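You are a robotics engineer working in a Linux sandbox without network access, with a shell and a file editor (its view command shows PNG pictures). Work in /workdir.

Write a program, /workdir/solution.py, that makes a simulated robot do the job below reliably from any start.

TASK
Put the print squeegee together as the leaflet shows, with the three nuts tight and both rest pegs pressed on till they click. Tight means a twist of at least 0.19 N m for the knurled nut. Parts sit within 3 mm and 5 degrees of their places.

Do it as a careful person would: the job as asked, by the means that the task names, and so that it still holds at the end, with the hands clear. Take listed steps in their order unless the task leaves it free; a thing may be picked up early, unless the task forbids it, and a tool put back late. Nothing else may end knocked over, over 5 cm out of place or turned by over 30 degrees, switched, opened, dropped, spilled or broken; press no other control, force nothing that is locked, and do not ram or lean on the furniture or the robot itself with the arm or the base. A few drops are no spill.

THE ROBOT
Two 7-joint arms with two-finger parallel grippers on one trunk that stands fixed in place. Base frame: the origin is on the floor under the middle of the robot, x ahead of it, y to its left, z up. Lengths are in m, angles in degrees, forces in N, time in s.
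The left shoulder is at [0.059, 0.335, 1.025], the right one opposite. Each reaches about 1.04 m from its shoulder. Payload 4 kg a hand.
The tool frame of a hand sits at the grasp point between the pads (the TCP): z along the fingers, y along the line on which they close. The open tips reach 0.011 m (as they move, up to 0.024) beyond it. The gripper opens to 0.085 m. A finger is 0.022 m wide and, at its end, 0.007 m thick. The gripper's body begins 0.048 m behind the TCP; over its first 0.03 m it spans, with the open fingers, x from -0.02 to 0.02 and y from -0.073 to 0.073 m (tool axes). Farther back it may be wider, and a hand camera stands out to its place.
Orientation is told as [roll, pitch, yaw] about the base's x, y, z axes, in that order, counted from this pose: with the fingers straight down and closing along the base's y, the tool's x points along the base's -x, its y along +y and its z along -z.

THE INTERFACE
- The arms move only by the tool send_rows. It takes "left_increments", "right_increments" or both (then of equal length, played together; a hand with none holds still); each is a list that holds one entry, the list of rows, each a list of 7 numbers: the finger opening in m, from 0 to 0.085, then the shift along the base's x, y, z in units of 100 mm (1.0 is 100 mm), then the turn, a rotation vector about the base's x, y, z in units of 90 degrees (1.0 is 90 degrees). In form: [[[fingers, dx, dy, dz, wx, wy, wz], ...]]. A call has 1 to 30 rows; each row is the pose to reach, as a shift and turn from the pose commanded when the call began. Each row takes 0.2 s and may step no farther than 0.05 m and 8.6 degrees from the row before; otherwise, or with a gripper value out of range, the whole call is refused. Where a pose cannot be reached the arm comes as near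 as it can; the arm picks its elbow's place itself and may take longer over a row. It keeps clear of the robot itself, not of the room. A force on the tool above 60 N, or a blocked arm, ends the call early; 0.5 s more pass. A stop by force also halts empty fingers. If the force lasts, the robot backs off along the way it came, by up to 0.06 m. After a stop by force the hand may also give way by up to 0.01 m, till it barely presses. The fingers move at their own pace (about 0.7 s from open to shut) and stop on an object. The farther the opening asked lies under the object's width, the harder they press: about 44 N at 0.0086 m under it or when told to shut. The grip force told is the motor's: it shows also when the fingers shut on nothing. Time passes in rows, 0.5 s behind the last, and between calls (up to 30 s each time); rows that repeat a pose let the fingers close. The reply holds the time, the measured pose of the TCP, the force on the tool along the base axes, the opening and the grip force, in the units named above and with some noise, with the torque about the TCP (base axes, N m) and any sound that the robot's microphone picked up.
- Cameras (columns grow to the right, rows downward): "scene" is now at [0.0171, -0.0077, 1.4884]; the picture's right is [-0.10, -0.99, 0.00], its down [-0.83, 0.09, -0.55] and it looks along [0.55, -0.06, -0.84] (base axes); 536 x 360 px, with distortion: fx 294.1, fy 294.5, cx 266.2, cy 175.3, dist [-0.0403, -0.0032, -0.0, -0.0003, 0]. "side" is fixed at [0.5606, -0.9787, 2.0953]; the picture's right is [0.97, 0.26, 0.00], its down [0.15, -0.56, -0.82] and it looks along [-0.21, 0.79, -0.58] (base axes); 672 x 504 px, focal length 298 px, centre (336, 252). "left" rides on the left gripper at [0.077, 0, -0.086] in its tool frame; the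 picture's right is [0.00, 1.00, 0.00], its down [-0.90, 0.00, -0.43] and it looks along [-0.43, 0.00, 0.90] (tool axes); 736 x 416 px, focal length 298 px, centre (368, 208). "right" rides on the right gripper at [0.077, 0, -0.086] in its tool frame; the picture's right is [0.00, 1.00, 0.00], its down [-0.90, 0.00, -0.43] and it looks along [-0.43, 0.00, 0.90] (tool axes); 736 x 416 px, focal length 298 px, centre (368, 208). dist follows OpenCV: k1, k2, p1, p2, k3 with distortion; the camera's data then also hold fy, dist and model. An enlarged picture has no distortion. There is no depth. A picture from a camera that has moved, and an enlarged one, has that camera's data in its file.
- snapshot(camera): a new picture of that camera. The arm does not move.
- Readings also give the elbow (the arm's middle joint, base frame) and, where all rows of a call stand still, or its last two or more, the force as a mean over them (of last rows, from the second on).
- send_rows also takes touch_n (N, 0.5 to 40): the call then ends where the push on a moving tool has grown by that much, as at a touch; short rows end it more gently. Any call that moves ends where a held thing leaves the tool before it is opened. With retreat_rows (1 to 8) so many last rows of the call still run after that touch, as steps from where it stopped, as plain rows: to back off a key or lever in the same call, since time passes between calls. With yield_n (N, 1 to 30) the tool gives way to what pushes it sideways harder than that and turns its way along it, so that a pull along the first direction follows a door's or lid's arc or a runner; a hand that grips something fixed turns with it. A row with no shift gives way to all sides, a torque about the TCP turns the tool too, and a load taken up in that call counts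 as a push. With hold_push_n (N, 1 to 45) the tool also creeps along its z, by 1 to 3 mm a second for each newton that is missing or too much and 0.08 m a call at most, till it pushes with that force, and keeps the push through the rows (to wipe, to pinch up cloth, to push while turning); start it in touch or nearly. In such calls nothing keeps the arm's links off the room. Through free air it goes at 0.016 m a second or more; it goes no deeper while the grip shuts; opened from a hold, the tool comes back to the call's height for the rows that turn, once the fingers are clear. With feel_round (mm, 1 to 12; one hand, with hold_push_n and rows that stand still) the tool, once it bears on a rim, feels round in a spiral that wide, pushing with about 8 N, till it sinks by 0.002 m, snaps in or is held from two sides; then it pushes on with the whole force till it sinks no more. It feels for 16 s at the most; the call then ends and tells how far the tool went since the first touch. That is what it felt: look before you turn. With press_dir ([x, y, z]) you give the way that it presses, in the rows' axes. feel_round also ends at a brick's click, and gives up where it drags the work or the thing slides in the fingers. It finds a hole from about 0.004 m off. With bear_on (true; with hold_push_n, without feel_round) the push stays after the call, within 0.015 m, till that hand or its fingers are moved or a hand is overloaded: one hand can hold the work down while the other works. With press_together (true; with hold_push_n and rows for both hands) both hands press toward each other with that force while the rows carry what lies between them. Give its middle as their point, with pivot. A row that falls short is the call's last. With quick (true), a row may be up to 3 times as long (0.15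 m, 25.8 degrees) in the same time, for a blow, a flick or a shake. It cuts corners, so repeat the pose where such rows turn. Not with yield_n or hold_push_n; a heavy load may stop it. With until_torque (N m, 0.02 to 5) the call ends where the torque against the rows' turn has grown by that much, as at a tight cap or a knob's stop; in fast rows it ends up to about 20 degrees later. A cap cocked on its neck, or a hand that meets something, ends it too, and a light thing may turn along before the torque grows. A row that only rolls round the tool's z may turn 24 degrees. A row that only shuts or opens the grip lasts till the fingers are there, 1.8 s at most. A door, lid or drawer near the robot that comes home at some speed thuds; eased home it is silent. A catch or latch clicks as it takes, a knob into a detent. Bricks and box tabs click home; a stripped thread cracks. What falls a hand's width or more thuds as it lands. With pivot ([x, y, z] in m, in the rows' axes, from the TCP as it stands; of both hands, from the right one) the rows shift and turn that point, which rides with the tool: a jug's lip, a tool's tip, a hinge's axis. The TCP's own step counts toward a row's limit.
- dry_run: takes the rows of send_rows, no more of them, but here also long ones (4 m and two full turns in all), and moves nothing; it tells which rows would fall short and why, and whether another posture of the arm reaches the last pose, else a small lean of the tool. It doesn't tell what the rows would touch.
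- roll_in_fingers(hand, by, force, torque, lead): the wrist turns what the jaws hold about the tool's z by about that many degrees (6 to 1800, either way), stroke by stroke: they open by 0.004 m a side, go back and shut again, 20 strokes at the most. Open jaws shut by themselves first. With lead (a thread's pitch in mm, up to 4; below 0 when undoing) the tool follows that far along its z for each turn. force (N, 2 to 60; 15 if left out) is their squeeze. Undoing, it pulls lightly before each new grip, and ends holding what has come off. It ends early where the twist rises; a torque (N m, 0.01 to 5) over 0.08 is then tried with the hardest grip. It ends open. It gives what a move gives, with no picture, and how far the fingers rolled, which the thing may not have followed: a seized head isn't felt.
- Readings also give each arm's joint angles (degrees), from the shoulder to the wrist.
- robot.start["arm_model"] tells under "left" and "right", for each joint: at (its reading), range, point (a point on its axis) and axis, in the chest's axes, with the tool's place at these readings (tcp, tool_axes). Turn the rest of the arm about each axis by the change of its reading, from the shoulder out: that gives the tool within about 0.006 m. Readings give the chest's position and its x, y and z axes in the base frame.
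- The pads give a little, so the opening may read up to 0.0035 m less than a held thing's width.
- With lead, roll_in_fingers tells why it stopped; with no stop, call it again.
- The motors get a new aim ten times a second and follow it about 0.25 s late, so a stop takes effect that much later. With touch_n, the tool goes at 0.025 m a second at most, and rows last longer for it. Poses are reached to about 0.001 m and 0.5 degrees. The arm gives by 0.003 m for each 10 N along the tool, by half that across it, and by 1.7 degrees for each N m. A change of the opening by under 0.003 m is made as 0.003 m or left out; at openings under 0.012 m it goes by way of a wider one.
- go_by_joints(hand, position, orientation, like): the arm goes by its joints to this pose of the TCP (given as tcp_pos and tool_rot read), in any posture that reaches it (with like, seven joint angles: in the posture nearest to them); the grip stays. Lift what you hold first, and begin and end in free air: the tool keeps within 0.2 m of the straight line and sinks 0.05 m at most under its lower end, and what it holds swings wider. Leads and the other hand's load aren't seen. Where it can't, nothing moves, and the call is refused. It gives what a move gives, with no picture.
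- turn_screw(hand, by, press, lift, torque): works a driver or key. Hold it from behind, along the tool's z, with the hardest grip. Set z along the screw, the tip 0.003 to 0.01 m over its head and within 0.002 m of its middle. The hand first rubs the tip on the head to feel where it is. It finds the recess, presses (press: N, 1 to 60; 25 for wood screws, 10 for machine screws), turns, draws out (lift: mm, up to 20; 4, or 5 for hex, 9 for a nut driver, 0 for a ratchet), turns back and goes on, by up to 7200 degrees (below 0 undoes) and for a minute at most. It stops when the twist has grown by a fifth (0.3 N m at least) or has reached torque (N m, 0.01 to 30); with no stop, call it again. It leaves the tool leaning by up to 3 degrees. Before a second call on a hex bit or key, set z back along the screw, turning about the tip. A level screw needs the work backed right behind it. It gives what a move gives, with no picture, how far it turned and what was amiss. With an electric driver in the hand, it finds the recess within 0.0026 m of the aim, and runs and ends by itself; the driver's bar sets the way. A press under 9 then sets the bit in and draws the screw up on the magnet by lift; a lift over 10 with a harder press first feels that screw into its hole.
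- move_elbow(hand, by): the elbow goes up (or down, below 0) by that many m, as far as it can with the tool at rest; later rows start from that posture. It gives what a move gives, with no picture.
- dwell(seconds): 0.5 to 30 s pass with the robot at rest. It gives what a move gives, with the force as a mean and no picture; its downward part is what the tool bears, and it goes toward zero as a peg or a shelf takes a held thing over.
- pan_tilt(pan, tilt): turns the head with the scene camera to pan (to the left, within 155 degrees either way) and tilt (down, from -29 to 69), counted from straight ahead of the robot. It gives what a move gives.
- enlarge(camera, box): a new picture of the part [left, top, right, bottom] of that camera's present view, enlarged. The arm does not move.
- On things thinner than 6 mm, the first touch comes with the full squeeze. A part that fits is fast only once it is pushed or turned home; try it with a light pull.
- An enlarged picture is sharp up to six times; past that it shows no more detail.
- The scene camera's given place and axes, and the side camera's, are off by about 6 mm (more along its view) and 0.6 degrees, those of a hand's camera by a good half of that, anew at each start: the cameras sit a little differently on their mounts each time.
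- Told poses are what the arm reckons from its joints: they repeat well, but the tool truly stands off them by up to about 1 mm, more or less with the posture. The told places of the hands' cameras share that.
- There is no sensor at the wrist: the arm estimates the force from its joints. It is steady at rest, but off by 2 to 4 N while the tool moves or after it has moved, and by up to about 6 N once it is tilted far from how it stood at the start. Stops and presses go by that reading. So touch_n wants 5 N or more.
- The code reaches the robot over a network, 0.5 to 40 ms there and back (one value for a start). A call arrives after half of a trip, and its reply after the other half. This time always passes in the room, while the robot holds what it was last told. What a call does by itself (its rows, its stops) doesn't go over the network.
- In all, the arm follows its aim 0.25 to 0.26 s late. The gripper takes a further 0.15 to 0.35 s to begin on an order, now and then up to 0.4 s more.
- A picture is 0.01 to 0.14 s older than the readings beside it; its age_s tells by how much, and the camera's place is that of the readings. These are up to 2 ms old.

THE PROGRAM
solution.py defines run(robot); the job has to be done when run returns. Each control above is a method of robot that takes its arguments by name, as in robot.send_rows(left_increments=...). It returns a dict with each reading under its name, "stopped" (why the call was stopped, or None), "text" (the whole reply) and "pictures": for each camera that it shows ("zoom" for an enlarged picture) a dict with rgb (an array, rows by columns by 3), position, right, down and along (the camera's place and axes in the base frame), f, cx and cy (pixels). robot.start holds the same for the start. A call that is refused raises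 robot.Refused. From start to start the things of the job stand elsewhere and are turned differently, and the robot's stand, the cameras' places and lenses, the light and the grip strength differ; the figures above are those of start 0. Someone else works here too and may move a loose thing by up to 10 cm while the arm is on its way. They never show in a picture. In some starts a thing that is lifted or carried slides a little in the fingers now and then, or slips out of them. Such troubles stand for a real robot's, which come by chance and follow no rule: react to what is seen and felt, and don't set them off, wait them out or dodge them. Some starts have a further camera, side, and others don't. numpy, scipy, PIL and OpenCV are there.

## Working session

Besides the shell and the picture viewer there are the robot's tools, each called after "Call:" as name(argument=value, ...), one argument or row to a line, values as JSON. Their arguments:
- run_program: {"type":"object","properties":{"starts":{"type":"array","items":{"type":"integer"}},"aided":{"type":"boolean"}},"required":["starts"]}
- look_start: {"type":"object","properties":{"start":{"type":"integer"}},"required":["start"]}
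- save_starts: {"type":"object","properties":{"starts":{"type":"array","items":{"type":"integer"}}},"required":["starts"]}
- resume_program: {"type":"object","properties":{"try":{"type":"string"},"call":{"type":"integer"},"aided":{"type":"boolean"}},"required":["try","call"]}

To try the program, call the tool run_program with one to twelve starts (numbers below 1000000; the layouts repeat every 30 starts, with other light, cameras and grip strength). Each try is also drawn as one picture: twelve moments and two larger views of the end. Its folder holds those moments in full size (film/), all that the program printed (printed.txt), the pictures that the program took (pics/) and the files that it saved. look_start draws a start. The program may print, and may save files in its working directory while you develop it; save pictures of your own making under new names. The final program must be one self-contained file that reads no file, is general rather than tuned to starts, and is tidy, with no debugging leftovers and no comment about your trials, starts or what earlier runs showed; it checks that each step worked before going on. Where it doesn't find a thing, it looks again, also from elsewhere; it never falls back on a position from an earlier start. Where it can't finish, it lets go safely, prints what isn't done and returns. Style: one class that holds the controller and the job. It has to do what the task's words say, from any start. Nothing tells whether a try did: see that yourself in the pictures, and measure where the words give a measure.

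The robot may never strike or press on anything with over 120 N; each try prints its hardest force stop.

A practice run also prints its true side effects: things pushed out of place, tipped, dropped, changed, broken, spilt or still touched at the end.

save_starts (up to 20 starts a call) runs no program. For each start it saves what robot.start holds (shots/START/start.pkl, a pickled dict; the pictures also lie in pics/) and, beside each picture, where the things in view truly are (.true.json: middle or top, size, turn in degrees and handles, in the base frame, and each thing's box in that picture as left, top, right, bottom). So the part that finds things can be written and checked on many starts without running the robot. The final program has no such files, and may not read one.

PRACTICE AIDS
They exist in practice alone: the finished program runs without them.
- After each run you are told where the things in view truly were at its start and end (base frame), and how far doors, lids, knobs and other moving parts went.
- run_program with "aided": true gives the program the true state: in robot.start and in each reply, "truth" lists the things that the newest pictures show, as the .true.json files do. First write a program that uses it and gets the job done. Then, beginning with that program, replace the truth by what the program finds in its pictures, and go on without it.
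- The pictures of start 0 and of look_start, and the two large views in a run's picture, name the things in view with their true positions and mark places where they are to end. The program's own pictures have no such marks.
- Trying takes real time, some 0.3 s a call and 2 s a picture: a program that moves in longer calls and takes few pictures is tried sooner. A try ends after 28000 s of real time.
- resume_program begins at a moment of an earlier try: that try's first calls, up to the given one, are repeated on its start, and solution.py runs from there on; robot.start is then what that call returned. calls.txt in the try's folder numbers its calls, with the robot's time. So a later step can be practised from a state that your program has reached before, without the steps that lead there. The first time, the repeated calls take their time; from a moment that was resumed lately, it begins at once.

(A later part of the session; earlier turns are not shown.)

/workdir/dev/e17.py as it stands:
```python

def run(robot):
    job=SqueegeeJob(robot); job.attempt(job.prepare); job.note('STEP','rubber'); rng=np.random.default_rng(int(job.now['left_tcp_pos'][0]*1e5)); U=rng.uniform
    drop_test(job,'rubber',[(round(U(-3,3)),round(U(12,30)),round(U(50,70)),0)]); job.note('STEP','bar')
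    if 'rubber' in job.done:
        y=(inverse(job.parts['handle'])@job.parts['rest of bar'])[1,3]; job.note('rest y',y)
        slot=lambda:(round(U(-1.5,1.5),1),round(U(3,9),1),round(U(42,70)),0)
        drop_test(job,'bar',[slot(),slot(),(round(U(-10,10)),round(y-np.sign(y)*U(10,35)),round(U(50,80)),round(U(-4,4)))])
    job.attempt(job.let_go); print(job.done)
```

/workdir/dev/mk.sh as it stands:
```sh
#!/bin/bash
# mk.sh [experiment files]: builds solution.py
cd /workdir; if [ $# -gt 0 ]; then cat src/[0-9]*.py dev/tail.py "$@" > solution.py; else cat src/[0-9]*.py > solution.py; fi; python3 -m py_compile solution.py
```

Call:
run_program(
  starts=[1,4,7,10,13,17,22,24],
)

```text
start 1: the program crashed; ended at 0 s after 0 calls; force stops 0; side effects: none; picture: runs/047_start1/film.png
truly, at the start (base frame, m): squeegee handle middle [0.605, -0.022, 0.757], turned -56.0 degrees; squeegee rubber middle [0.534, -0.119, 0.756], turned -47.0 degrees; clamp bar middle [0.772, -0.039, 0.755], turned -53.0 degrees; knurled nut middle [0.762, -0.169, 0.747], turned 77.0 degrees; knurled nut middle [0.637, -0.287, 0.747], turned 114.0 degrees; knurled nut middle [0.782, -0.232, 0.747], turned -143.0 degrees; rest peg middle [0.39, 0.047, 0.749], turned 72.0 degrees; rest peg middle [0.461, -0.149, 0.749], turned 168.0 degrees; batten rest middle [0.534, -0.119, 0.746], turned -47.0 degrees; motor plug middle [0.725, -0.388, 0.746], turned 45.0 degrees; motor plug middle [0.768, -0.344, 0.746], turned 45.0 degrees; leaflet middle [0.8, 0.16, 0.873], turned -48.0 degrees
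truly, at the end (base frame, m): squeegee handle middle [0.605, -0.022, 0.757], turned -56.0 degrees; squeegee rubber middle [0.534, -0.119, 0.756], turned -47.0 degrees; clamp bar middle [0.772, -0.039, 0.755], turned -53.0 degrees; knurled nut middle [0.762, -0.169, 0.747], turned 77.0 degrees; knurled nut middle [0.637, -0.287, 0.747], turned 114.0 degrees; knurled nut middle [0.782, -0.232, 0.747], turned -143.0 degrees; rest peg middle [0.39, 0.047, 0.749], turned 72.0 degrees; rest peg middle [0.461, -0.149, 0.749], turned 168.0 degrees; batten rest middle [0.534, -0.119, 0.746], turned -47.0 degrees; motor plug middle [0.725, -0.388, 0.746], turned 45.0 degrees; motor plug middle [0.768, -0.344, 0.746], turned 45.0 degrees; leaflet middle [0.8, 0.16, 0.873], turned -48.0 degrees
Traceback (most recent call last):
  File "solution.py", line 2081, in run
    job=SqueegeeJob(robot); job.attempt(job.prepare); job.note('STEP','rubber'); rng=np.random.default_rng(int(job.now['left_tcp_pos'][0]*1e5)); U=rng.uniform
                            ~~~~~~~~~~~^^^^^^^^^^^^^
  File "solution.py", line 2064, in att
    with contextlib.redirect_stdout(io.StringIO()): return _att(self,action)
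                                                           ~~~~^^^^^^^^^^^^^
TypeError: SqueegeeJob.attempt() takes 1 positional argument but 2 were given

start 4: the program crashed; ended at 0 s after 0 calls; force stops 0; side effects: none; picture: runs/047_start4/film.png
truly, at the start (base frame, m): squeegee handle middle [0.667, 0.006, 0.757], turned 134.0 degrees; squeegee rubber middle [0.613, -0.069, 0.756], turned -40.0 degrees; clamp bar middle [0.77, 0.093, 0.755], turned -48.0 degrees; knurled nut middle [0.617, -0.186, 0.747], turned -50.0 degrees; knurled nut middle [0.758, -0.17, 0.747], turned 14.0 degrees; knurled nut middle [0.505, -0.063, 0.747], turned 12.0 degrees; rest peg middle [0.557, 0.23, 0.749], turned -173.0 degrees; rest peg middle [0.722, 0.05, 0.749], turned -156.0 degrees; batten rest middle [0.613, -0.069, 0.746], turned -40.0 degrees; motor plug middle [0.795, -0.317, 0.746], turned 45.0 degrees; motor plug middle [0.839, -0.273, 0.746], turned 45.0 degrees
truly, at the end (base frame, m): squeegee handle middle [0.667, 0.006, 0.757], turned 134.0 degrees; squeegee rubber middle [0.613, -0.069, 0.756], turned -40.0 degrees; clamp bar middle [0.77, 0.093, 0.755], turned -48.0 degrees; knurled nut middle [0.617, -0.186, 0.747], turned -50.0 degrees; knurled nut middle [0.758, -0.17, 0.747], turned 14.0 degrees; knurled nut middle [0.505, -0.063, 0.747], turned 12.0 degrees; rest peg middle [0.557, 0.23, 0.749], turned -173.0 degrees; rest peg middle [0.722, 0.05, 0.749], turned -156.0 degrees; batten rest middle [0.613, -0.069, 0.746], turned -40.0 degrees; motor plug middle [0.795, -0.317, 0.746], turned 45.0 degrees; motor plug middle [0.839, -0.273, 0.746], turned 45.0 degrees
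Traceback (most recent call last):
  File "solution.py", line 2081, in run
    job=SqueegeeJob(robot); job.attempt(job.prepare); job.note('STEP','rubber'); rng=np.random.default_rng(int(job.now['left_tcp_pos'][0]*1e5)); U=rng.uniform
                            ~~~~~~~~~~~^^^^^^^^^^^^^
  File "solution.py", line 2064, in att
    with contextlib.redirect_stdout(io.StringIO()): return _att(self,action)
                                                           ~~~~^^^^^^^^^^^^^
TypeError: SqueegeeJob.attempt() takes 1 positional argument but 2 were given

start 7: the program crashed; ended at 0 s after 0 calls; force stops 0; side effects: none; picture: runs/047_start7/film.png
truly, at the start (base frame, m): squeegee handle middle [0.577, -0.082, 0.757], turned -56.0 degrees; squeegee rubber middle [0.507, -0.161, 0.756], turned -45.0 degrees; clamp bar middle [0.676, 0.019, 0.755], turned -54.0 degrees; knurled nut middle [0.734, -0.162, 0.747], turned 36.0 degrees; knurled nut middle [0.792, -0.155, 0.747], turned -38.0 degrees; knurled nut middle [0.688, -0.275, 0.747], turned 121.0 degrees; rest peg middle [0.421, 0.075, 0.749], turned -162.0 degrees; rest peg middle [0.484, 0.118, 0.749], turned -16.0 degrees; batten rest middle [0.507, -0.161, 0.746], turned -45.0 degrees; motor plug middle [0.689, -0.423, 0.746], turned 45.0 degrees; motor plug middle [0.733, -0.379, 0.746], turned 45.0 degrees; motor plug middle [0.777, -0.335, 0.746], turned 45.0 degrees; motor plug middle [0.737, -0.426, 0.746], turned 45.0 degrees; batten rest middle [0.676, 0.019, 0.746], turned -54.0 degrees; motor plug middle [0.78, -0.383, 0.746], turned 45.0 degrees
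truly, at the end (base frame, m): squeegee handle middle [0.577, -0.082, 0.757], turned -56.0 degrees; squeegee rubber middle [0.507, -0.161, 0.756], turned -45.0 degrees; clamp bar middle [0.676, 0.019, 0.755], turned -54.0 degrees; knurled nut middle [0.734, -0.162, 0.747], turned 36.0 degrees; knurled nut middle [0.792, -0.155, 0.747], turned -38.0 degrees; knurled nut middle [0.688, -0.275, 0.747], turned 121.0 degrees; rest peg middle [0.421, 0.075, 0.749], turned -162.0 degrees; rest peg middle [0.484, 0.118, 0.749], turned -16.0 degrees; batten rest middle [0.507, -0.161, 0.746], turned -45.0 degrees; motor plug middle [0.689, -0.423, 0.746], turned 45.0 degrees; motor plug middle [0.733, -0.379, 0.746], turned 45.0 degrees; motor plug middle [0.777, -0.335, 0.746], turned 45.0 degrees; motor plug middle [0.737, -0.426, 0.746], turned 45.0 degrees; batten rest middle [0.676, 0.019, 0.746], turned -54.0 degrees; motor plug middle [0.78, -0.383, 0.746], turned 45.0 degrees
Traceback (most recent call last):
  File "solution.py", line 2081, in run
    job=SqueegeeJob(robot); job.attempt(job.prepare); job.note('STEP','rubber'); rng=np.random.default_rng(int(job.now['left_tcp_pos'][0]*1e5)); U=rng.uniform
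                            ~~~~~~~~~~~^^^^^^^^^^^^^
  File "solution.py", line 2064, in att
    with contextlib.redirect_stdout(io.StringIO()): return _att(self,action)
                                                           ~~~~^^^^^^^^^^^^^
TypeError: SqueegeeJob.attempt() takes 1 positional argument but 2 were given

start 10: the program crashed; ended at 0 s after 0 calls; force stops 0; side effects: none; picture: runs/047_start10/film.png
truly, at the start (base frame, m): squeegee handle middle [0.604, -0.09, 0.757], turned -33.0 degrees; squeegee rubber middle [0.453, -0.124, 0.756], turned -44.0 degrees; clamp bar middle [0.69, -0.014, 0.755], turned -34.0 degrees; knurled nut middle [0.828, -0.13, 0.747], turned 24.0 degrees; knurled nut middle [0.667, -0.329, 0.747], turned -67.0 degrees; knurled nut middle [0.585, -0.229, 0.747], turned -68.0 degrees; rest peg middle [0.561, 0.092, 0.749], turned 1.0 degrees; rest peg middle [0.504, 0.118, 0.749], turned 162.0 degrees; leaflet middle [0.757, 0.158, 0.873], turned -49.0 degrees; batten rest middle [0.453, -0.124, 0.746], turned -44.0 degrees; batten rest middle [0.69, -0.014, 0.746], turned -34.0 degrees; motor plug middle [0.689, -0.423, 0.746], turned 45.0 degrees; motor plug middle [0.733, -0.379, 0.746], turned 45.0 degrees; motor plug middle [0.777, -0.335, 0.746], turned 45.0 degrees; motor plug middle [0.737, -0.426, 0.746], turned 45.0 degrees
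truly, at the end (base frame, m): squeegee handle middle [0.604, -0.09, 0.757], turned -33.0 degrees; squeegee rubber middle [0.453, -0.124, 0.756], turned -44.0 degrees; clamp bar middle [0.69, -0.014, 0.755], turned -34.0 degrees; knurled nut middle [0.828, -0.13, 0.747], turned 24.0 degrees; knurled nut middle [0.667, -0.329, 0.747], turned -67.0 degrees; knurled nut middle [0.585, -0.229, 0.747], turned -68.0 degrees; rest peg middle [0.561, 0.092, 0.749], turned 1.0 degrees; rest peg middle [0.504, 0.118, 0.749], turned 162.0 degrees; leaflet middle [0.757, 0.158, 0.873], turned -49.0 degrees; batten rest middle [0.453, -0.124, 0.746], turned -44.0 degrees; batten rest middle [0.69, -0.014, 0.746], turned -34.0 degrees; motor plug middle [0.689, -0.423, 0.746], turned 45.0 degrees; motor plug middle [0.733, -0.379, 0.746], turned 45.0 degrees; motor plug middle [0.777, -0.335, 0.746], turned 45.0 degrees; motor plug middle [0.737, -0.426, 0.746], turned 45.0 degrees
Traceback (most recent call last):
  File "solution.py", line 2081, in run
    job=SqueegeeJob(robot); job.attempt(job.prepare); job.note('STEP','rubber'); rng=np.random.default_rng(int(job.now['left_tcp_pos'][0]*1e5)); U=rng.uniform
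                            ~~~~~~~~~~~^^^^^^^^^^^^^
  File "solution.py", line 2064, in att
    with contextlib.redirect_stdout(io.StringIO()): return _att(self,action)
                                                           ~~~~^^^^^^^^^^^^^
TypeError: SqueegeeJob.attempt() takes 1 positional argument but 2 were given

start 13: the program crashed; ended at 0 s after 0 calls; force stops 0; side effects: none; picture: runs/047_start13/film.png
truly, at the start (base frame, m): squeegee handle middle [0.614, -0.082, 0.757], turned -47.0 degrees; squeegee rubber middle [0.462, -0.135, 0.756], turned -45.0 degrees; clamp bar middle [0.648, 0.019, 0.755], turned -45.0 degrees; knurled nut middle [0.607, -0.24, 0.747], turned -127.0 degrees; knurled nut middle [0.696, -0.318, 0.747], turned -86.0 degrees; knurled nut middle [0.737, -0.194, 0.747], turned 26.0 degrees; rest peg middle [0.461, -0.039, 0.749], turned 70.0 degrees; rest peg middle [0.491, 0.104, 0.749], turned -86.0 degrees; batten rest middle [0.462, -0.135, 0.746], turned -45.0 degrees; batten rest middle [0.648, 0.019, 0.746], turned -45.0 degrees; leaflet middle [0.786, 0.119, 0.873], turned -52.0 degrees; motor plug middle [0.689, -0.423, 0.746], turned 45.0 degrees; motor plug middle [0.733, -0.379, 0.746], turned 45.0 degrees; motor plug middle [0.737, -0.426, 0.746], turned 45.0 degrees; motor plug middle [0.777, -0.335, 0.746], turned 45.0 degrees; motor plug middle [0.78, -0.383, 0.746], turned 45.0 degrees
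truly, at the end (base frame, m): squeegee handle middle [0.614, -0.082, 0.757], turned -47.0 degrees; squeegee rubber middle [0.462, -0.135, 0.756], turned -45.0 degrees; clamp bar middle [0.648, 0.019, 0.755], turned -45.0 degrees; knurled nut middle [0.607, -0.24, 0.747], turned -127.0 degrees; knurled nut middle [0.696, -0.318, 0.747], turned -86.0 degrees; knurled nut middle [0.737, -0.194, 0.747], turned 26.0 degrees; rest peg middle [0.461, -0.039, 0.749], turned 70.0 degrees; rest peg middle [0.491, 0.104, 0.749], turned -86.0 degrees; batten rest middle [0.462, -0.135, 0.746], turned -45.0 degrees; batten rest middle [0.648, 0.019, 0.746], turned -45.0 degrees; leaflet middle [0.786, 0.119, 0.873], turned -52.0 degrees; motor plug middle [0.689, -0.423, 0.746], turned 45.0 degrees; motor plug middle [0.733, -0.379, 0.746], turned 45.0 degrees; motor plug middle [0.737, -0.426, 0.746], turned 45.0 degrees; motor plug middle [0.777, -0.335, 0.746], turned 45.0 degrees; motor plug middle [0.78, -0.383, 0.746], turned 45.0 degrees
Traceback (most recent call last):
  File "solution.py", line 2081, in run
    job=SqueegeeJob(robot); job.attempt(job.prepare); job.note('STEP','rubber'); rng=np.random.default_rng(int(job.now['left_tcp_pos'][0]*1e5)); U=rng.uniform
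                            ~~~~~~~~~~~^^^^^^^^^^^^^
  File "solution.py", line 2064, in att
    with contextlib.redirect_stdout(io.StringIO()): return _att(self,action)
                                                           ~~~~^^^^^^^^^^^^^
TypeError: SqueegeeJob.attempt() takes 1 positional argument but 2 were given

start 17: the program crashed; ended at 0 s after 0 calls; force stops 0; side effects: none; picture: runs/047_start17/film.png
truly, at the start (base frame, m): squeegee handle middle [0.629, -0.017, 0.757], turned -42.0 degrees; squeegee rubber middle [0.562, -0.138, 0.756], turned -48.0 degrees; clamp bar middle [0.707, 0.059, 0.755], turned -30.0 degrees; knurled nut middle [0.741, -0.18, 0.747], turned -97.0 degrees; knurled nut middle [0.711, -0.228, 0.747], turned 134.0 degrees; knurled nut middle [0.813, -0.131, 0.747], turned 36.0 degrees; rest peg middle [0.359, -0.03, 0.749], turned 169.0 degrees; rest peg middle [0.423, -0.038, 0.749], turned 177.0 degrees; batten rest middle [0.562, -0.138, 0.746], turned -48.0 degrees; batten rest middle [0.707, 0.059, 0.746], turned -30.0 degrees; motor plug middle [0.725, -0.388, 0.746], turned 45.0 degrees; motor plug middle [0.768, -0.344, 0.746], turned 45.0 degrees; motor plug middle [0.772, -0.391, 0.746], turned 45.0 degrees
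truly, at the end (base frame, m): squeegee handle middle [0.629, -0.017, 0.757], turned -42.0 degrees; squeegee rubber middle [0.562, -0.138, 0.756], turned -48.0 degrees; clamp bar middle [0.707, 0.059, 0.755], turned -30.0 degrees; knurled nut middle [0.741, -0.18, 0.747], turned -97.0 degrees; knurled nut middle [0.711, -0.228, 0.747], turned 134.0 degrees; knurled nut middle [0.813, -0.131, 0.747], turned 36.0 degrees; rest peg middle [0.359, -0.03, 0.749], turned 169.0 degrees; rest peg middle [0.423, -0.038, 0.749], turned 177.0 degrees; batten rest middle [0.562, -0.138, 0.746], turned -48.0 degrees; batten rest middle [0.707, 0.059, 0.746], turned -30.0 degrees; motor plug middle [0.725, -0.388, 0.746], turned 45.0 degrees; motor plug middle [0.768, -0.344, 0.746], turned 45.0 degrees; motor plug middle [0.772, -0.391, 0.746], turned 45.0 degrees
Traceback (most recent call last):
  File "solution.py", line 2081, in run
    job=SqueegeeJob(robot); job.attempt(job.prepare); job.note('STEP','rubber'); rng=np.random.default_rng(int(job.now['left_tcp_pos'][0]*1e5)); U=rng.uniform
                            ~~~~~~~~~~~^^^^^^^^^^^^^
  File "solution.py", line 2064, in att
    with contextlib.redirect_stdout(io.StringIO()): return _att(self,action)
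                                                           ~~~~^^^^^^^^^^^^^
TypeError: SqueegeeJob.attempt() takes 1 positional argument but 2 were given

start 22: the program crashed; ended at 0 s after 0 calls; force stops 0; side effects: none; picture: runs/047_start22/film.png
truly, at the start (base frame, m): squeegee handle middle [0.597, 0.029, 0.757], turned 136.0 degrees; squeegee rubber middle [0.553, -0.075, 0.756], turned -48.0 degrees; clamp bar middle [0.679, 0.095, 0.755], turned -44.0 degrees; knurled nut middle [0.398, -0.008, 0.747], turned 47.0 degrees; knurled nut middle [0.784, -0.04, 0.747], turned 112.0 degrees; knurled nut middle [0.685, -0.171, 0.747], turned -160.0 degrees; rest peg middle [0.384, 0.041, 0.749], turned -43.0 degrees; rest peg middle [0.44, 0.093, 0.749], turned 167.0 degrees; batten rest middle [0.553, -0.075, 0.746], turned -48.0 degrees; batten rest middle [0.679, 0.095, 0.746], turned -44.0 degrees; motor plug middle [0.725, -0.317, 0.746], turned 45.0 degrees; leaflet middle [0.809, 0.238, 0.873], turned -45.0 degrees; motor plug middle [0.768, -0.273, 0.746], turned 45.0 degrees; motor plug middle [0.772, -0.32, 0.746], turned 45.0 degrees; motor plug middle [0.812, -0.229, 0.746], turned 45.0 degrees; motor plug middle [0.816, -0.277, 0.746], turned 45.0 degrees
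truly, at the end (base frame, m): squeegee handle middle [0.597, 0.029, 0.757], turned 136.0 degrees; squeegee rubber middle [0.553, -0.075, 0.756], turned -48.0 degrees; clamp bar middle [0.679, 0.095, 0.755], turned -44.0 degrees; knurled nut middle [0.398, -0.008, 0.747], turned 47.0 degrees; knurled nut middle [0.784, -0.04, 0.747], turned 112.0 degrees; knurled nut middle [0.685, -0.171, 0.747], turned -160.0 degrees; rest peg middle [0.384, 0.041, 0.749], turned -43.0 degrees; rest peg middle [0.44, 0.093, 0.749], turned 167.0 degrees; batten rest middle [0.553, -0.075, 0.746], turned -48.0 degrees; batten rest middle [0.679, 0.095, 0.746], turned -44.0 degrees; motor plug middle [0.725, -0.317, 0.746], turned 45.0 degrees; leaflet middle [0.809, 0.238, 0.873], turned -45.0 degrees; motor plug middle [0.768, -0.273, 0.746], turned 45.0 degrees; motor plug middle [0.772, -0.32, 0.746], turned 45.0 degrees; motor plug middle [0.812, -0.229, 0.746], turned 45.0 degrees; motor plug middle [0.816, -0.277, 0.746], turned 45.0 degrees
Traceback (most recent call last):
  File "solution.py", line 2081, in run
    job=SqueegeeJob(robot); job.attempt(job.prepare); job.note('STEP','rubber'); rng=np.random.default_rng(int(job.now['left_tcp_pos'][0]*1e5)); U=rng.uniform
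                            ~~~~~~~~~~~^^^^^^^^^^^^^
  File "solution.py", line 2064, in att
    with contextlib.redirect_stdout(io.StringIO()): return _att(self,action)
                                                           ~~~~^^^^^^^^^^^^^
TypeError: SqueegeeJob.attempt() takes 1 positional argument but 2 were given

start 24: the program crashed; ended at 0 s after 0 calls; force stops 0; side effects: none; picture: runs/047_start24/film.png
truly, at the start (base frame, m): squeegee handle middle [0.56, -0.078, 0.757], turned -49.0 degrees; squeegee rubber middle [0.466, -0.169, 0.756], turned -49.0 degrees; clamp bar middle [0.627, -0.022, 0.755], turned -49.0 degrees; knurled nut middle [0.83, -0.11, 0.747], turned -36.0 degrees; knurled nut middle [0.598, -0.287, 0.747], turned 9.0 degrees; knurled nut middle [0.805, -0.163, 0.747], turned -173.0 degrees; rest peg middle [0.623, 0.064, 0.749], turned -94.0 degrees; rest peg middle [0.465, 0.12, 0.749], turned -161.0 degrees; batten rest middle [0.627, -0.022, 0.746], turned -49.0 degrees; batten rest middle [0.466, -0.169, 0.746], turned -49.0 degrees; motor plug middle [0.689, -0.423, 0.746], turned 45.0 degrees; motor plug middle [0.733, -0.379, 0.746], turned 45.0 degrees; motor plug middle [0.737, -0.426, 0.746], turned 45.0 degrees; leaflet middle [0.833, 0.133, 0.873], turned -37.0 degrees; motor plug middle [0.777, -0.335, 0.746], turned 45.0 degrees; motor plug middle [0.78, -0.383, 0.746], turned 45.0 degrees
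truly, at the end (base frame, m): squeegee handle middle [0.56, -0.078, 0.757], turned -49.0 degrees; squeegee rubber middle [0.466, -0.169, 0.756], turned -49.0 degrees; clamp bar middle [0.627, -0.022, 0.755], turned -49.0 degrees; knurled nut middle [0.83, -0.11, 0.747], turned -36.0 degrees; knurled nut middle [0.598, -0.287, 0.747], turned 9.0 degrees; knurled nut middle [0.805, -0.163, 0.747], turned -173.0 degrees; rest peg middle [0.623, 0.064, 0.749], turned -94.0 degrees; rest peg middle [0.465, 0.12, 0.749], turned -161.0 degrees; batten rest middle [0.627, -0.022, 0.746], turned -49.0 degrees; batten rest middle [0.466, -0.169, 0.746], turned -49.0 degrees; motor plug middle [0.689, -0.423, 0.746], turned 45.0 degrees; motor plug middle [0.733, -0.379, 0.746], turned 45.0 degrees; motor plug middle [0.737, -0.426, 0.746], turned 45.0 degrees; leaflet middle [0.833, 0.133, 0.873], turned -37.0 degrees; motor plug middle [0.777, -0.335, 0.746], turned 45.0 degrees; motor plug middle [0.78, -0.383, 0.746], turned 45.0 degrees
Traceback (most recent call last):
  File "solution.py", line 2081, in run
    job=SqueegeeJob(robot); job.attempt(job.prepare); job.note('STEP','rubber'); rng=np.random.default_rng(int(job.now['left_tcp_pos'][0]*1e5)); U=rng.uniform
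                            ~~~~~~~~~~~^^^^^^^^^^^^^
  File "solution.py", line 2064, in att
    with contextlib.redirect_stdout(io.StringIO()): return _att(self,action)
                                                           ~~~~^^^^^^^^^^^^^
TypeError: SqueegeeJob.attempt() takes 1 positional argument but 2 were given
```

```bash
cd /workdir && sed -i 's/return _att(self,action)/return _att(action)/' dev/chaos.py && dev/mk.sh dev/chaos.py dev/e17.py && mkdir -p /tmp/dry && cd /tmp/dry && python3 - <<'E'
import runpy,pickle
class Robot:
    start=pickle.load(open('/workdir/shots/1/start.pkl','rb'))
    def __getattr__(s,n):
        def f(**a): raise SystemExit('first call: '+n)
        return f
runpy.run_path('/workdir/solution.py')['run'](Robot())
E
```

```text
first call: send_rows
```

Call:
run_program(
  starts=[1,4,7,10,13,17,22,24],
)

```text
start 1: the program ran to its end; ended at 1459 s after 720 calls; force stops 0; side effects: none; picture: runs/048_start1/film.png
truly, at the start (base frame, m): squeegee handle middle [0.605, -0.022, 0.757], turned -56.0 degrees; squeegee rubber middle [0.534, -0.119, 0.756], turned -47.0 degrees; clamp bar middle [0.772, -0.039, 0.755], turned -53.0 degrees; knurled nut middle [0.762, -0.169, 0.747], turned 77.0 degrees; knurled nut middle [0.637, -0.287, 0.747], turned 114.0 degrees; knurled nut middle [0.782, -0.232, 0.747], turned -143.0 degrees; rest peg middle [0.39, 0.047, 0.749], turned 72.0 degrees; rest peg middle [0.461, -0.149, 0.749], turned 168.0 degrees; batten rest middle [0.534, -0.119, 0.746], turned -47.0 degrees; motor plug middle [0.725, -0.388, 0.746], turned 45.0 degrees; motor plug middle [0.768, -0.344, 0.746], turned 45.0 degrees; leaflet middle [0.8, 0.16, 0.873], turned -48.0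 degrees
truly, at the end (base frame, m): squeegee handle middle [0.606, -0.022, 0.757], turned -56.0 degrees; squeegee rubber middle [0.579, -0.04, 0.752], turned -56.0 degrees; clamp bar middle [0.696, -0.037, 0.743], turned -56.0 degrees; knurled nut middle [0.762, -0.169, 0.747], turned 77.0 degrees; knurled nut middle [0.637, -0.287, 0.747], turned 114.0 degrees; knurled nut middle [0.782, -0.232, 0.747], turned -143.0 degrees; rest peg middle [0.39, 0.047, 0.749], turned 72.0 degrees; rest peg middle [0.461, -0.149, 0.749], turned 168.0 degrees; wired breadboard middle [0.746, 0.654, 0.91], turned -33.0 degrees; motor plug middle [0.725, -0.388, 0.746], turned 45.0 degrees; wire reel middle [0.693, 0.792, 0.914], turned -45.0 degrees; motor plug middle [0.772, -0.391, 0.746], turned 45.0 degrees; motor plug middle [0.768, -0.344, 0.746], turned 45.0 degrees
{'rubber'}

start 4: the program ran to its end; ended at 352 s after 208 calls; force stops 0; side effects: none; picture: runs/048_start4/film.png
truly, at the start (base frame, m): squeegee handle middle [0.667, 0.006, 0.757], turned 134.0 degrees; squeegee rubber middle [0.613, -0.069, 0.756], turned -40.0 degrees; clamp bar middle [0.77, 0.093, 0.755], turned -48.0 degrees; knurled nut middle [0.617, -0.186, 0.747], turned -50.0 degrees; knurled nut middle [0.758, -0.17, 0.747], turned 14.0 degrees; knurled nut middle [0.505, -0.063, 0.747], turned 12.0 degrees; rest peg middle [0.557, 0.23, 0.749], turned -173.0 degrees; rest peg middle [0.722, 0.05, 0.749], turned -156.0 degrees; batten rest middle [0.613, -0.069, 0.746], turned -40.0 degrees; motor plug middle [0.795, -0.317, 0.746], turned 45.0 degrees; motor plug middle [0.839, -0.273, 0.746], turned 45.0 degrees
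truly, at the end (base frame, m): squeegee handle middle [0.597, 0.056, 0.757], turned 134.0 degrees; squeegee rubber middle [0.62, 0.079, 0.752], turned 134.0 degrees; clamp bar middle [0.613, 0.071, 0.76], turned -46.0 degrees; knurled nut middle [0.617, -0.186, 0.747], turned -50.0 degrees; knurled nut middle [0.758, -0.17, 0.747], turned 14.0 degrees; knurled nut middle [0.505, -0.063, 0.747], turned 12.0 degrees; rest peg middle [0.557, 0.23, 0.749], turned -173.0 degrees; rest peg middle [0.469, 0.048, 0.752], turned 61.0 degrees
{'rubber', 'bar'}

start 7: the program ran to its end; ended at 472 s after 257 calls; force stops 0; side effects: none; picture: runs/048_start7/film.png
truly, at the start (base frame, m): squeegee handle middle [0.577, -0.082, 0.757], turned -56.0 degrees; squeegee rubber middle [0.507, -0.161, 0.756], turned -45.0 degrees; clamp bar middle [0.676, 0.019, 0.755], turned -54.0 degrees; knurled nut middle [0.734, -0.162, 0.747], turned 36.0 degrees; knurled nut middle [0.792, -0.155, 0.747], turned -38.0 degrees; knurled nut middle [0.688, -0.275, 0.747], turned 121.0 degrees; rest peg middle [0.421, 0.075, 0.749], turned -162.0 degrees; rest peg middle [0.484, 0.118, 0.749], turned -16.0 degrees; batten rest middle [0.507, -0.161, 0.746], turned -45.0 degrees; motor plug middle [0.689, -0.423, 0.746], turned 45.0 degrees; motor plug middle [0.733, -0.379, 0.746], turned 45.0 degrees; motor plug middle [0.777, -0.335, 0.746], turned 45.0 degrees; motor plug middle [0.737, -0.426, 0.746], turned 45.0 degrees; batten rest middle [0.676, 0.019, 0.746], turned -54.0 degrees; motor plug middle [0.78, -0.383, 0.746], turned 45.0 degrees
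truly, at the end (base frame, m): squeegee handle middle [0.583, -0.078, 0.757], turned -55.0 degrees; squeegee rubber middle [0.556, -0.096, 0.752], turned -55.0 degrees; clamp bar middle [0.566, -0.09, 0.76], turned -55.0 degrees; knurled nut middle [0.734, -0.162, 0.747], turned 36.0 degrees; knurled nut middle [0.792, -0.155, 0.747], turned -38.0 degrees; knurled nut middle [0.688, -0.275, 0.747], turned 121.0 degrees; rest peg middle [0.421, 0.075, 0.749], turned -162.0 degrees; rest peg middle [0.484, 0.118, 0.749], turned -16.0 degrees; wired breadboard middle [0.71, 0.619, 0.91], turned -33.0 degrees; wire reel middle [0.657, 0.757, 0.914], turned -45.0 degrees; motor plug middle [0.689, -0.423, 0.746], turned 45.0 degrees; motor plug middle [0.737, -0.426, 0.746], turned 45.0 degrees; motor plug middle [0.733, -0.379, 0.746], turned 45.0 degrees; batten rest middle [0.506, -0.162, 0.746], turned -45.0 degrees; wire reel middle [0.838, 0.536, 0.914], turned -45.0 degrees; motor plug middle [0.78, -0.383, 0.746], turned 45.0 degrees
{'rubber', 'bar'}

start 10: the program ran to its end; ended at 337 s after 192 calls; force stops 0; side effects: none; picture: runs/048_start10/film.png
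truly, at the start (base frame, m): squeegee handle middle [0.604, -0.09, 0.757], turned -33.0 degrees; squeegee rubber middle [0.453, -0.124, 0.756], turned -44.0 degrees; clamp bar middle [0.69, -0.014, 0.755], turned -34.0 degrees; knurled nut middle [0.828, -0.13, 0.747], turned 24.0 degrees; knurled nut middle [0.667, -0.329, 0.747], turned -67.0 degrees; knurled nut middle [0.585, -0.229, 0.747], turned -68.0 degrees; rest peg middle [0.561, 0.092, 0.749], turned 1.0 degrees; rest peg middle [0.504, 0.118, 0.749], turned 162.0 degrees; leaflet middle [0.757, 0.158, 0.873], turned -49.0 degrees; batten rest middle [0.453, -0.124, 0.746], turned -44.0 degrees; batten rest middle [0.69, -0.014, 0.746], turned -34.0 degrees; motor plug middle [0.689, -0.423, 0.746], turned 45.0 degrees; motor plug middle [0.733, -0.379, 0.746], turned 45.0 degrees; motor plug middle [0.777, -0.335, 0.746], turned 45.0 degrees; motor plug middle [0.737, -0.426, 0.746], turned 45.0 degrees
truly, at the end (base frame, m): squeegee handle middle [0.605, -0.088, 0.757], turned -33.0 degrees; squeegee rubber middle [0.589, -0.115, 0.752], turned -33.0 degrees; clamp bar middle [0.594, -0.106, 0.76], turned -33.0 degrees; knurled nut middle [0.828, -0.13, 0.747], turned 24.0 degrees; knurled nut middle [0.667, -0.329, 0.747], turned -67.0 degrees; knurled nut middle [0.585, -0.229, 0.747], turned -68.0 degrees; rest peg middle [0.561, 0.092, 0.749], turned 1.0 degrees; rest peg middle [0.504, 0.118, 0.749], turned 162.0 degrees; wired breadboard middle [0.71, 0.619, 0.91], turned -33.0 degrees; wire reel middle [0.657, 0.757, 0.914], turned -45.0 degrees; motor plug middle [0.689, -0.423, 0.746], turned 45.0 degrees; motor plug middle [0.737, -0.426, 0.746], turned 45.0 degrees; motor plug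 middle [0.733, -0.379, 0.746], turned 45.0 degrees; wire reel middle [0.838, 0.536, 0.914], turned -45.0 degrees; batten rest middle [0.453, -0.123, 0.746], turned -44.0 degrees; motor plug middle [0.78, -0.383, 0.746], turned 45.0 degrees
{'rubber', 'bar'}

start 13: the program ran to its end; ended at 517 s after 288 calls; force stops 0; side effects: none; picture: runs/048_start13/film.png
truly, at the start (base frame, m): squeegee handle middle [0.614, -0.082, 0.757], turned -47.0 degrees; squeegee rubber middle [0.462, -0.135, 0.756], turned -45.0 degrees; clamp bar middle [0.648, 0.019, 0.755], turned -45.0 degrees; knurled nut middle [0.607, -0.24, 0.747], turned -127.0 degrees; knurled nut middle [0.696, -0.318, 0.747], turned -86.0 degrees; knurled nut middle [0.737, -0.194, 0.747], turned 26.0 degrees; rest peg middle [0.461, -0.039, 0.749], turned 70.0 degrees; rest peg middle [0.491, 0.104, 0.749], turned -86.0 degrees; batten rest middle [0.462, -0.135, 0.746], turned -45.0 degrees; batten rest middle [0.648, 0.019, 0.746], turned -45.0 degrees; leaflet middle [0.786, 0.119, 0.873], turned -52.0 degrees; motor plug middle [0.689, -0.423, 0.746], turned 45.0 degrees; motor plug middle [0.733, -0.379, 0.746], turned 45.0 degrees; motor plug middle [0.737, -0.426, 0.746], turned 45.0 degrees; motor plug middle [0.777, -0.335, 0.746], turned 45.0 degrees; motor plug middle [0.78, -0.383, 0.746], turned 45.0 degrees
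truly, at the end (base frame, m): squeegee handle middle [0.622, -0.075, 0.757], turned -46.0 degrees; squeegee rubber middle [0.599, -0.097, 0.752], turned -46.0 degrees; clamp bar middle [0.607, -0.09, 0.76], turned -46.0 degrees; knurled nut middle [0.607, -0.24, 0.747], turned -127.0 degrees; knurled nut middle [0.696, -0.318, 0.747], turned -86.0 degrees; knurled nut middle [0.737, -0.194, 0.747], turned 26.0 degrees; rest peg middle [0.444, 0.024, 0.752], turned 60.0 degrees; rest peg middle [0.491, 0.104, 0.749], turned -86.0 degrees; wired breadboard middle [0.71, 0.619, 0.91], turned -33.0 degrees; wire reel middle [0.657, 0.757, 0.914], turned -45.0 degrees; motor plug middle [0.689, -0.423, 0.746], turned 45.0 degrees; motor plug middle [0.737, -0.426, 0.746], turned 45.0 degrees; motor plug middle [0.733, -0.379, 0.746], turned 45.0 degrees; batten rest middle [0.462, -0.135, 0.746], turned -45.0 degrees; wire reel middle [0.838, 0.536, 0.914], turned -45.0 degrees; motor plug middle [0.78, -0.383, 0.746], turned 45.0 degrees
{'bar', 'rubber'}

start 17: the program ran to its end; ended at 472 s after 276 calls; force stops 0; side effects: none; picture: runs/048_start17/film.png
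truly, at the start (base frame, m): squeegee handle middle [0.629, -0.017, 0.757], turned -42.0 degrees; squeegee rubber middle [0.562, -0.138, 0.756], turned -48.0 degrees; clamp bar middle [0.707, 0.059, 0.755], turned -30.0 degrees; knurled nut middle [0.741, -0.18, 0.747], turned -97.0 degrees; knurled nut middle [0.711, -0.228, 0.747], turned 134.0 degrees; knurled nut middle [0.813, -0.131, 0.747], turned 36.0 degrees; rest peg middle [0.359, -0.03, 0.749], turned 169.0 degrees; rest peg middle [0.423, -0.038, 0.749], turned 177.0 degrees; batten rest middle [0.562, -0.138, 0.746], turned -48.0 degrees; batten rest middle [0.707, 0.059, 0.746], turned -30.0 degrees; motor plug middle [0.725, -0.388, 0.746], turned 45.0 degrees; motor plug middle [0.768, -0.344, 0.746], turned 45.0 degrees; motor plug middle [0.772, -0.391, 0.746], turned 45.0 degrees
truly, at the end (base frame, m): squeegee handle middle [0.632, -0.014, 0.757], turned -42.0 degrees; squeegee rubber middle [0.611, -0.037, 0.752], turned -42.0 degrees; clamp bar middle [0.619, -0.029, 0.76], turned -42.0 degrees; knurled nut middle [0.741, -0.18, 0.747], turned -97.0 degrees; knurled nut middle [0.711, -0.228, 0.747], turned 134.0 degrees; knurled nut middle [0.813, -0.131, 0.747], turned 36.0 degrees; rest peg middle [0.359, -0.03, 0.749], turned 169.0 degrees; rest peg middle [0.423, -0.038, 0.749], turned 177.0 degrees; wired breadboard middle [0.746, 0.654, 0.91], turned -33.0 degrees; motor plug middle [0.725, -0.388, 0.746], turned 45.0 degrees; wire reel middle [0.693, 0.792, 0.914], turned -45.0 degrees; motor plug middle [0.772, -0.391, 0.746], turned 45.0 degrees; motor plug middle [0.768, -0.344, 0.746], turned 45.0 degrees
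{'rubber', 'bar'}

start 22: the program ran to its end; ended at 524 s after 284 calls; force stops 0; side effects: none; picture: runs/048_start22/film.png
truly, at the start (base frame, m): squeegee handle middle [0.597, 0.029, 0.757], turned 136.0 degrees; squeegee rubber middle [0.553, -0.075, 0.756], turned -48.0 degrees; clamp bar middle [0.679, 0.095, 0.755], turned -44.0 degrees; knurled nut middle [0.398, -0.008, 0.747], turned 47.0 degrees; knurled nut middle [0.784, -0.04, 0.747], turned 112.0 degrees; knurled nut middle [0.685, -0.171, 0.747], turned -160.0 degrees; rest peg middle [0.384, 0.041, 0.749], turned -43.0 degrees; rest peg middle [0.44, 0.093, 0.749], turned 167.0 degrees; batten rest middle [0.553, -0.075, 0.746], turned -48.0 degrees; batten rest middle [0.679, 0.095, 0.746], turned -44.0 degrees; motor plug middle [0.725, -0.317, 0.746], turned 45.0 degrees; leaflet middle [0.809, 0.238, 0.873], turned -45.0 degrees; motor plug middle [0.768, -0.273, 0.746], turned 45.0 degrees; motor plug middle [0.772, -0.32, 0.746], turned 45.0 degrees; motor plug middle [0.812, -0.229, 0.746], turned 45.0 degrees; motor plug middle [0.816, -0.277, 0.746], turned 45.0 degrees
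truly, at the end (base frame, m): squeegee handle middle [0.594, 0.028, 0.757], turned 136.0 degrees; squeegee rubber middle [0.616, 0.051, 0.752], turned 136.0 degrees; clamp bar middle [0.608, 0.044, 0.76], turned -44.0 degrees; knurled nut middle [0.398, -0.008, 0.747], turned 47.0 degrees; knurled nut middle [0.784, -0.04, 0.747], turned 112.0 degrees; knurled nut middle [0.685, -0.171, 0.747], turned -160.0 degrees; rest peg middle [0.384, 0.041, 0.749], turned -43.0 degrees; rest peg middle [0.44, 0.093, 0.749], turned 167.0 degrees; wired breadboard middle [0.746, 0.725, 0.91], turned -33.0 degrees; motor plug middle [0.725, -0.317, 0.746], turned 45.0 degrees
{'bar', 'rubber'}

start 24: the program ran to its end; ended at 436 s after 251 calls; force stops 0; side effects: none; picture: runs/048_start24/film.png
truly, at the start (base frame, m): squeegee handle middle [0.56, -0.078, 0.757], turned -49.0 degrees; squeegee rubber middle [0.466, -0.169, 0.756], turned -49.0 degrees; clamp bar middle [0.627, -0.022, 0.755], turned -49.0 degrees; knurled nut middle [0.83, -0.11, 0.747], turned -36.0 degrees; knurled nut middle [0.598, -0.287, 0.747], turned 9.0 degrees; knurled nut middle [0.805, -0.163, 0.747], turned -173.0 degrees; rest peg middle [0.623, 0.064, 0.749], turned -94.0 degrees; rest peg middle [0.465, 0.12, 0.749], turned -161.0 degrees; batten rest middle [0.627, -0.022, 0.746], turned -49.0 degrees; batten rest middle [0.466, -0.169, 0.746], turned -49.0 degrees; motor plug middle [0.689, -0.423, 0.746], turned 45.0 degrees; motor plug middle [0.733, -0.379, 0.746], turned 45.0 degrees; motor plug middle [0.737, -0.426, 0.746], turned 45.0 degrees; leaflet middle [0.833, 0.133, 0.873], turned -37.0 degrees; motor plug middle [0.777, -0.335, 0.746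], turned 45.0 degrees; motor plug middle [0.78, -0.383, 0.746], turned 45.0 degrees
truly, at the end (base frame, m): squeegee handle middle [0.561, -0.078, 0.757], turned -49.0 degrees; squeegee rubber middle [0.537, -0.099, 0.752], turned -49.0 degrees; clamp bar middle [0.545, -0.091, 0.76], turned -49.0 degrees; knurled nut middle [0.83, -0.11, 0.747], turned -36.0 degrees; knurled nut middle [0.598, -0.287, 0.747], turned 9.0 degrees; knurled nut middle [0.805, -0.163, 0.747], turned -173.0 degrees; rest peg middle [0.623, 0.064, 0.749], turned -94.0 degrees; rest peg middle [0.465, 0.12, 0.749], turned -161.0 degrees; wired breadboard middle [0.71, 0.619, 0.91], turned -33.0 degrees; wire reel middle [0.657, 0.757, 0.914], turned -45.0 degrees; motor plug middle [0.689, -0.423, 0.746], turned 45.0 degrees; motor plug middle [0.737, -0.426, 0.746], turned 45.0 degrees; batten rest middle [0.466, -0.169, 0.746], turned -49.0 degrees; motor plug middle [0.733, -0.379, 0.746], turned 45.0 degrees; wire reel middle [0.838, 0.536, 0.914], turned -45.0 degrees; motor plug middle [0.78, -0.383, 0.746], turned 45.0 degrees
{'bar', 'rubber'}
```

```bash
cd /workdir && for s in 4 7 10 13 17 22 24; do echo "== $s: $(grep -E 'DROP|PINCH|DRAG|SETBACK' runs/048_start$s/out.txt | grep -v chaos | sed -E "s/ \['fit_part.*//; s/^ *[0-9.]+ //; s/SETBACK the fingers had no room.*//" | cut -c1-60 | tr '\n' ';')"; done; echo; grep -E 'DROP|PINCH|DRAG|SETBACK|plan|SHORT' runs/048_start1/out.txt | cut -c1-170 | head -34
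```

```text
== 4: DROP rubber [1, 25, 66, 0];DROP bar [0.1, 9.0, 53, 0];SETBACK the fingers missed the bar;
== 7: DROP rubber [-1, 30, 52, 0];DROP bar [-0.8, 3.9, 48, 0];DRAG bar right [23.01 15.96  0.  ] 20.73;;DROP bar [1.1, 4.4, 53, 0];DRAG bar right [23.09 15.84  0.  ] 15.97;;DROP bar [-1, 141, 76, -1];
== 10: DROP rubber [0, 22, 54, 0];DROP bar [-1.3, 3.3, 59, 0];DRAG bar right [15.2  23.52  0.  ] 21.48;;DROP bar [0.3, 4.8, 60, 0];
== 13: DROP rubber [1, 26, 60, 0];DROP bar [1.2, 6.9, 51, 0];DRAG bar right [20.2  19.39 -0.  ] 15.19;;DROP bar [-0.9, 5.6, 63, 0];DRAG bar right [19.57 20.02  0.  ] 16.51;;DROP bar [-10, 99, 66, 4];
== 17: DROP rubber [0, 19, 66, 0];DROP bar [-0.8, 4.9, 50, 0];DRAG bar right [19.   20.56 -0.  ] 19.06;;DROP bar [-0.6, 7.1, 56, 0];DRAG bar right [18.84 20.72  0.  ] 19.59;;DROP bar [6, 117, 70, 2];
== 22: DROP rubber [0, 22, 54, 0];DROP bar [-1.3, 3.3, 59, 0];DRAG bar left [-19.49 -20.1    0.  ] 15.89;;DROP bar [0.3, 4.8, 60, 0];DRAG bar left [-19.37 -20.22   0.  ] 14.71;;DROP bar [-3, -49, 68, 1];DRAG bar left [11.7  12.34 -0.  ] 0.64;;
== 24: DROP rubber [0, 19, 66, 0];DROP bar [-0.8, 4.9, 50, 0];DRAG bar left [20.98 18.54  0.  ] 15.8;;DROP bar [-0.6, 7.1, 56, 0];DROP bar [6, 93, 70, 2];

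 148.2 DROP rubber [-1, 20, 60, 0]
 151.1 SETBACK chaos ['fit_part', 'fit_plate']
 174.0 plan rubber right [ 15.   -11.    13.19   0.     0.   180.  ] 14.0
 229.4 SETBACK the left arm was stopped on its way: stopped in row 7 (left hand): the held thing left the tool; the commanded pose is now the measured one ['fit_part', 'f
 270.2 SHORT [699.31 -44.61 768.07  -0.04  16.29 126.33] [665.86  59.79  -2.3 ] [26.0, 64.1, -3.7, 50.5, -4.5, 51.2, 29.0] [700.1 -44.3 782.   -0.2  15.9 126.1]
 270.2 SETBACK the fingers met something over the bar ['fit_part', 'fit_plate', 'lay2', 'pick']
 311.1 SHORT [729.81 -85.3  767.88   0.88  23.83 126.63] [678.64  52.9   -5.59] [25.1, 67.3, -7.0, 46.2, -6.7, 45.8, 30.6] [730.2 -85.2 781.4   0.9  23.8 126.8]
 311.1 SETBACK the fingers met something over the bar ['fit_part', 'fit_plate', 'lay2', 'pick']
 349.1 SHORT [729.6  -85.16 768.25   0.87  23.96 126.69] [677.74  52.64  -5.32] [23.6, 67.4, -9.9, 46.8, -5.0, 44.8, 31.0] [730.5 -85.4 781.    1.5  24.7 126.5]
 349.1 SETBACK the fingers met something over the bar ['fit_part', 'fit_plate', 'lay2', 'pick']
 384.4 SHORT [728.32 -86.28 767.05   0.13  24.   126.26] [ 692.76   84.64 -106.02] [38.4, 70.8, 28.2, 41.1, -2.7, 67.8, -81.7] [729.  -86.6 781.1   0.5  24.1 126.4]
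 384.4 SETBACK the fingers met something over the bar ['fit_part', 'fit_plate', 'lay2', 'pick']
 423.0 SHORT [727.82 -84.99 767.3    0.48  31.98 126.49] [ 690.99   87.41 -110.51] [43.4, 72.6, 33.3, 42.7, 0.5, 66.2, -86.3] [728.5 -84.7 780.5   0.8  32.1 126.8]
 423.0 SETBACK the fingers met something over the bar ['fit_part', 'fit_plate', 'lay2', 'pick']
 459.9 SHORT [728.87 -86.11 766.9   -0.86 -24.08 -53.43] [696.52  85.45  75.25] [25.1, 72.0, -18.9, 37.7, 44.0, 75.4, 82.0] [729.5 -85.3 780.5  -1.3 -24.2 -53.4]
 459.9 SETBACK the fingers met something over the bar ['fit_part', 'fit_plate', 'lay2', 'pick']
 499.5 SHORT [728.55 -86.15 766.9   -0.2  -24.02 -53.7 ] [693.27  84.71  74.15] [26.9, 70.1, -10.9, 40.3, 36.1, 71.6, 83.7] [728.5 -85.2 780.9  -0.4 -23.8 -53.5]
 499.5 SETBACK the fingers met something over the bar ['fit_part', 'fit_plate', 'lay2', 'pick']
 541.0 SHORT [700.23 -44.03 767.16   2.23  15.96 126.99] [672.84  61.14  -5.25] [22.4, 65.7, -11.3, 48.0, 1.1, 53.5, 27.1] [701.1 -44.3 781.1   2.4  16.  126.8]
 541.0 SETBACK the fingers met something over the bar ['fit_part', 'fit_plate', 'lay2', 'pick']
 586.6 SHORT [723.33 -76.67 767.61  -0.12 -15.74 -53.71] [705.23  66.38 170.01] [33.5, 71.6, 19.5, 33.7, -28.3, 63.5, -145.5] [724.1 -75.9 781.6  -0.3 -15.5 -53.7]
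 586.6 SETBACK the fingers met something over the bar ['fit_part', 'fit_plate', 'lay2', 'pick']
 588.0 SETBACK Refusedrow 1 steps farther than a row can; nothing moved ['again', 'let_go', 'unwind', 'send', 'ask', 'ask', 'call']
 589.3 SETBACK Refusedrow 1 steps farther than a row can; nothing moved ['again', 'let_go', 'unwind', 'send', 'ask', 'ask', 'call']
 620.9 SHORT [699.07 -45.49 767.16   0.92  16.05 126.46] [ 696.98   84.93 -104.23] [38.8, 70.1, 27.8, 39.6, -10.6, 71.6, -79.3] [700.  -44.7 780.5   0.8  15.9 126.4]
 620.9 SETBACK the fingers met something over the bar ['fit_part', 'fit_plate', 'lay2', 'pick']
 658.7 SHORT [682.23 -23.04 765.97   0.47  -7.98 -53.81] [691.51  81.45  76.41] [25.7, 67.8, -12.8, 41.2, 20.7, 71.3, 88.9] [682.3 -23.  781.7   0.5  -7.8 -53.9]
 658.7 SETBACK the fingers met something over the bar ['fit_part', 'fit_plate', 'lay2', 'pick']
 698.5 SHORT [671.64  -6.13 766.18   0.86   8.12 126.53] [664.72  68.44  -2.74] [22.3, 63.5, -11.5, 51.2, 6.5, 58.9, 23.8] [672.2  -5.9 781.6   1.    8.3 126.4]
 698.5 SETBACK the fingers met something over the bar ['fit_part', 'fit_plate', 'lay2', 'pick']
 742.0 SHORT [671.58  -5.93 766.31   1.36   8.26 126.56] [665.1   68.38  -3.24] [21.7, 63.7, -12.9, 51.1, 7.7, 59.0, 23.1] [672.1  -6.  781.5   1.3   8.4 126.6]
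 742.0 SETBACK the fingers met something over the bar ['fit_part', 'fit_plate', 'lay2', 'pick']
 777.9 SHORT [670.84  -7.04 765.78   0.69   8.08 126.34] [ 695.93   83.34 -104.02] [39.1, 69.1, 27.3, 39.9, -18.1, 73.8, -77.5] [671.4  -7.2 781.1   0.8   8.  126.2]
 777.9 SETBACK the fingers met something over the bar ['fit_part', 'fit_plate', 'lay2', 'pick']
```

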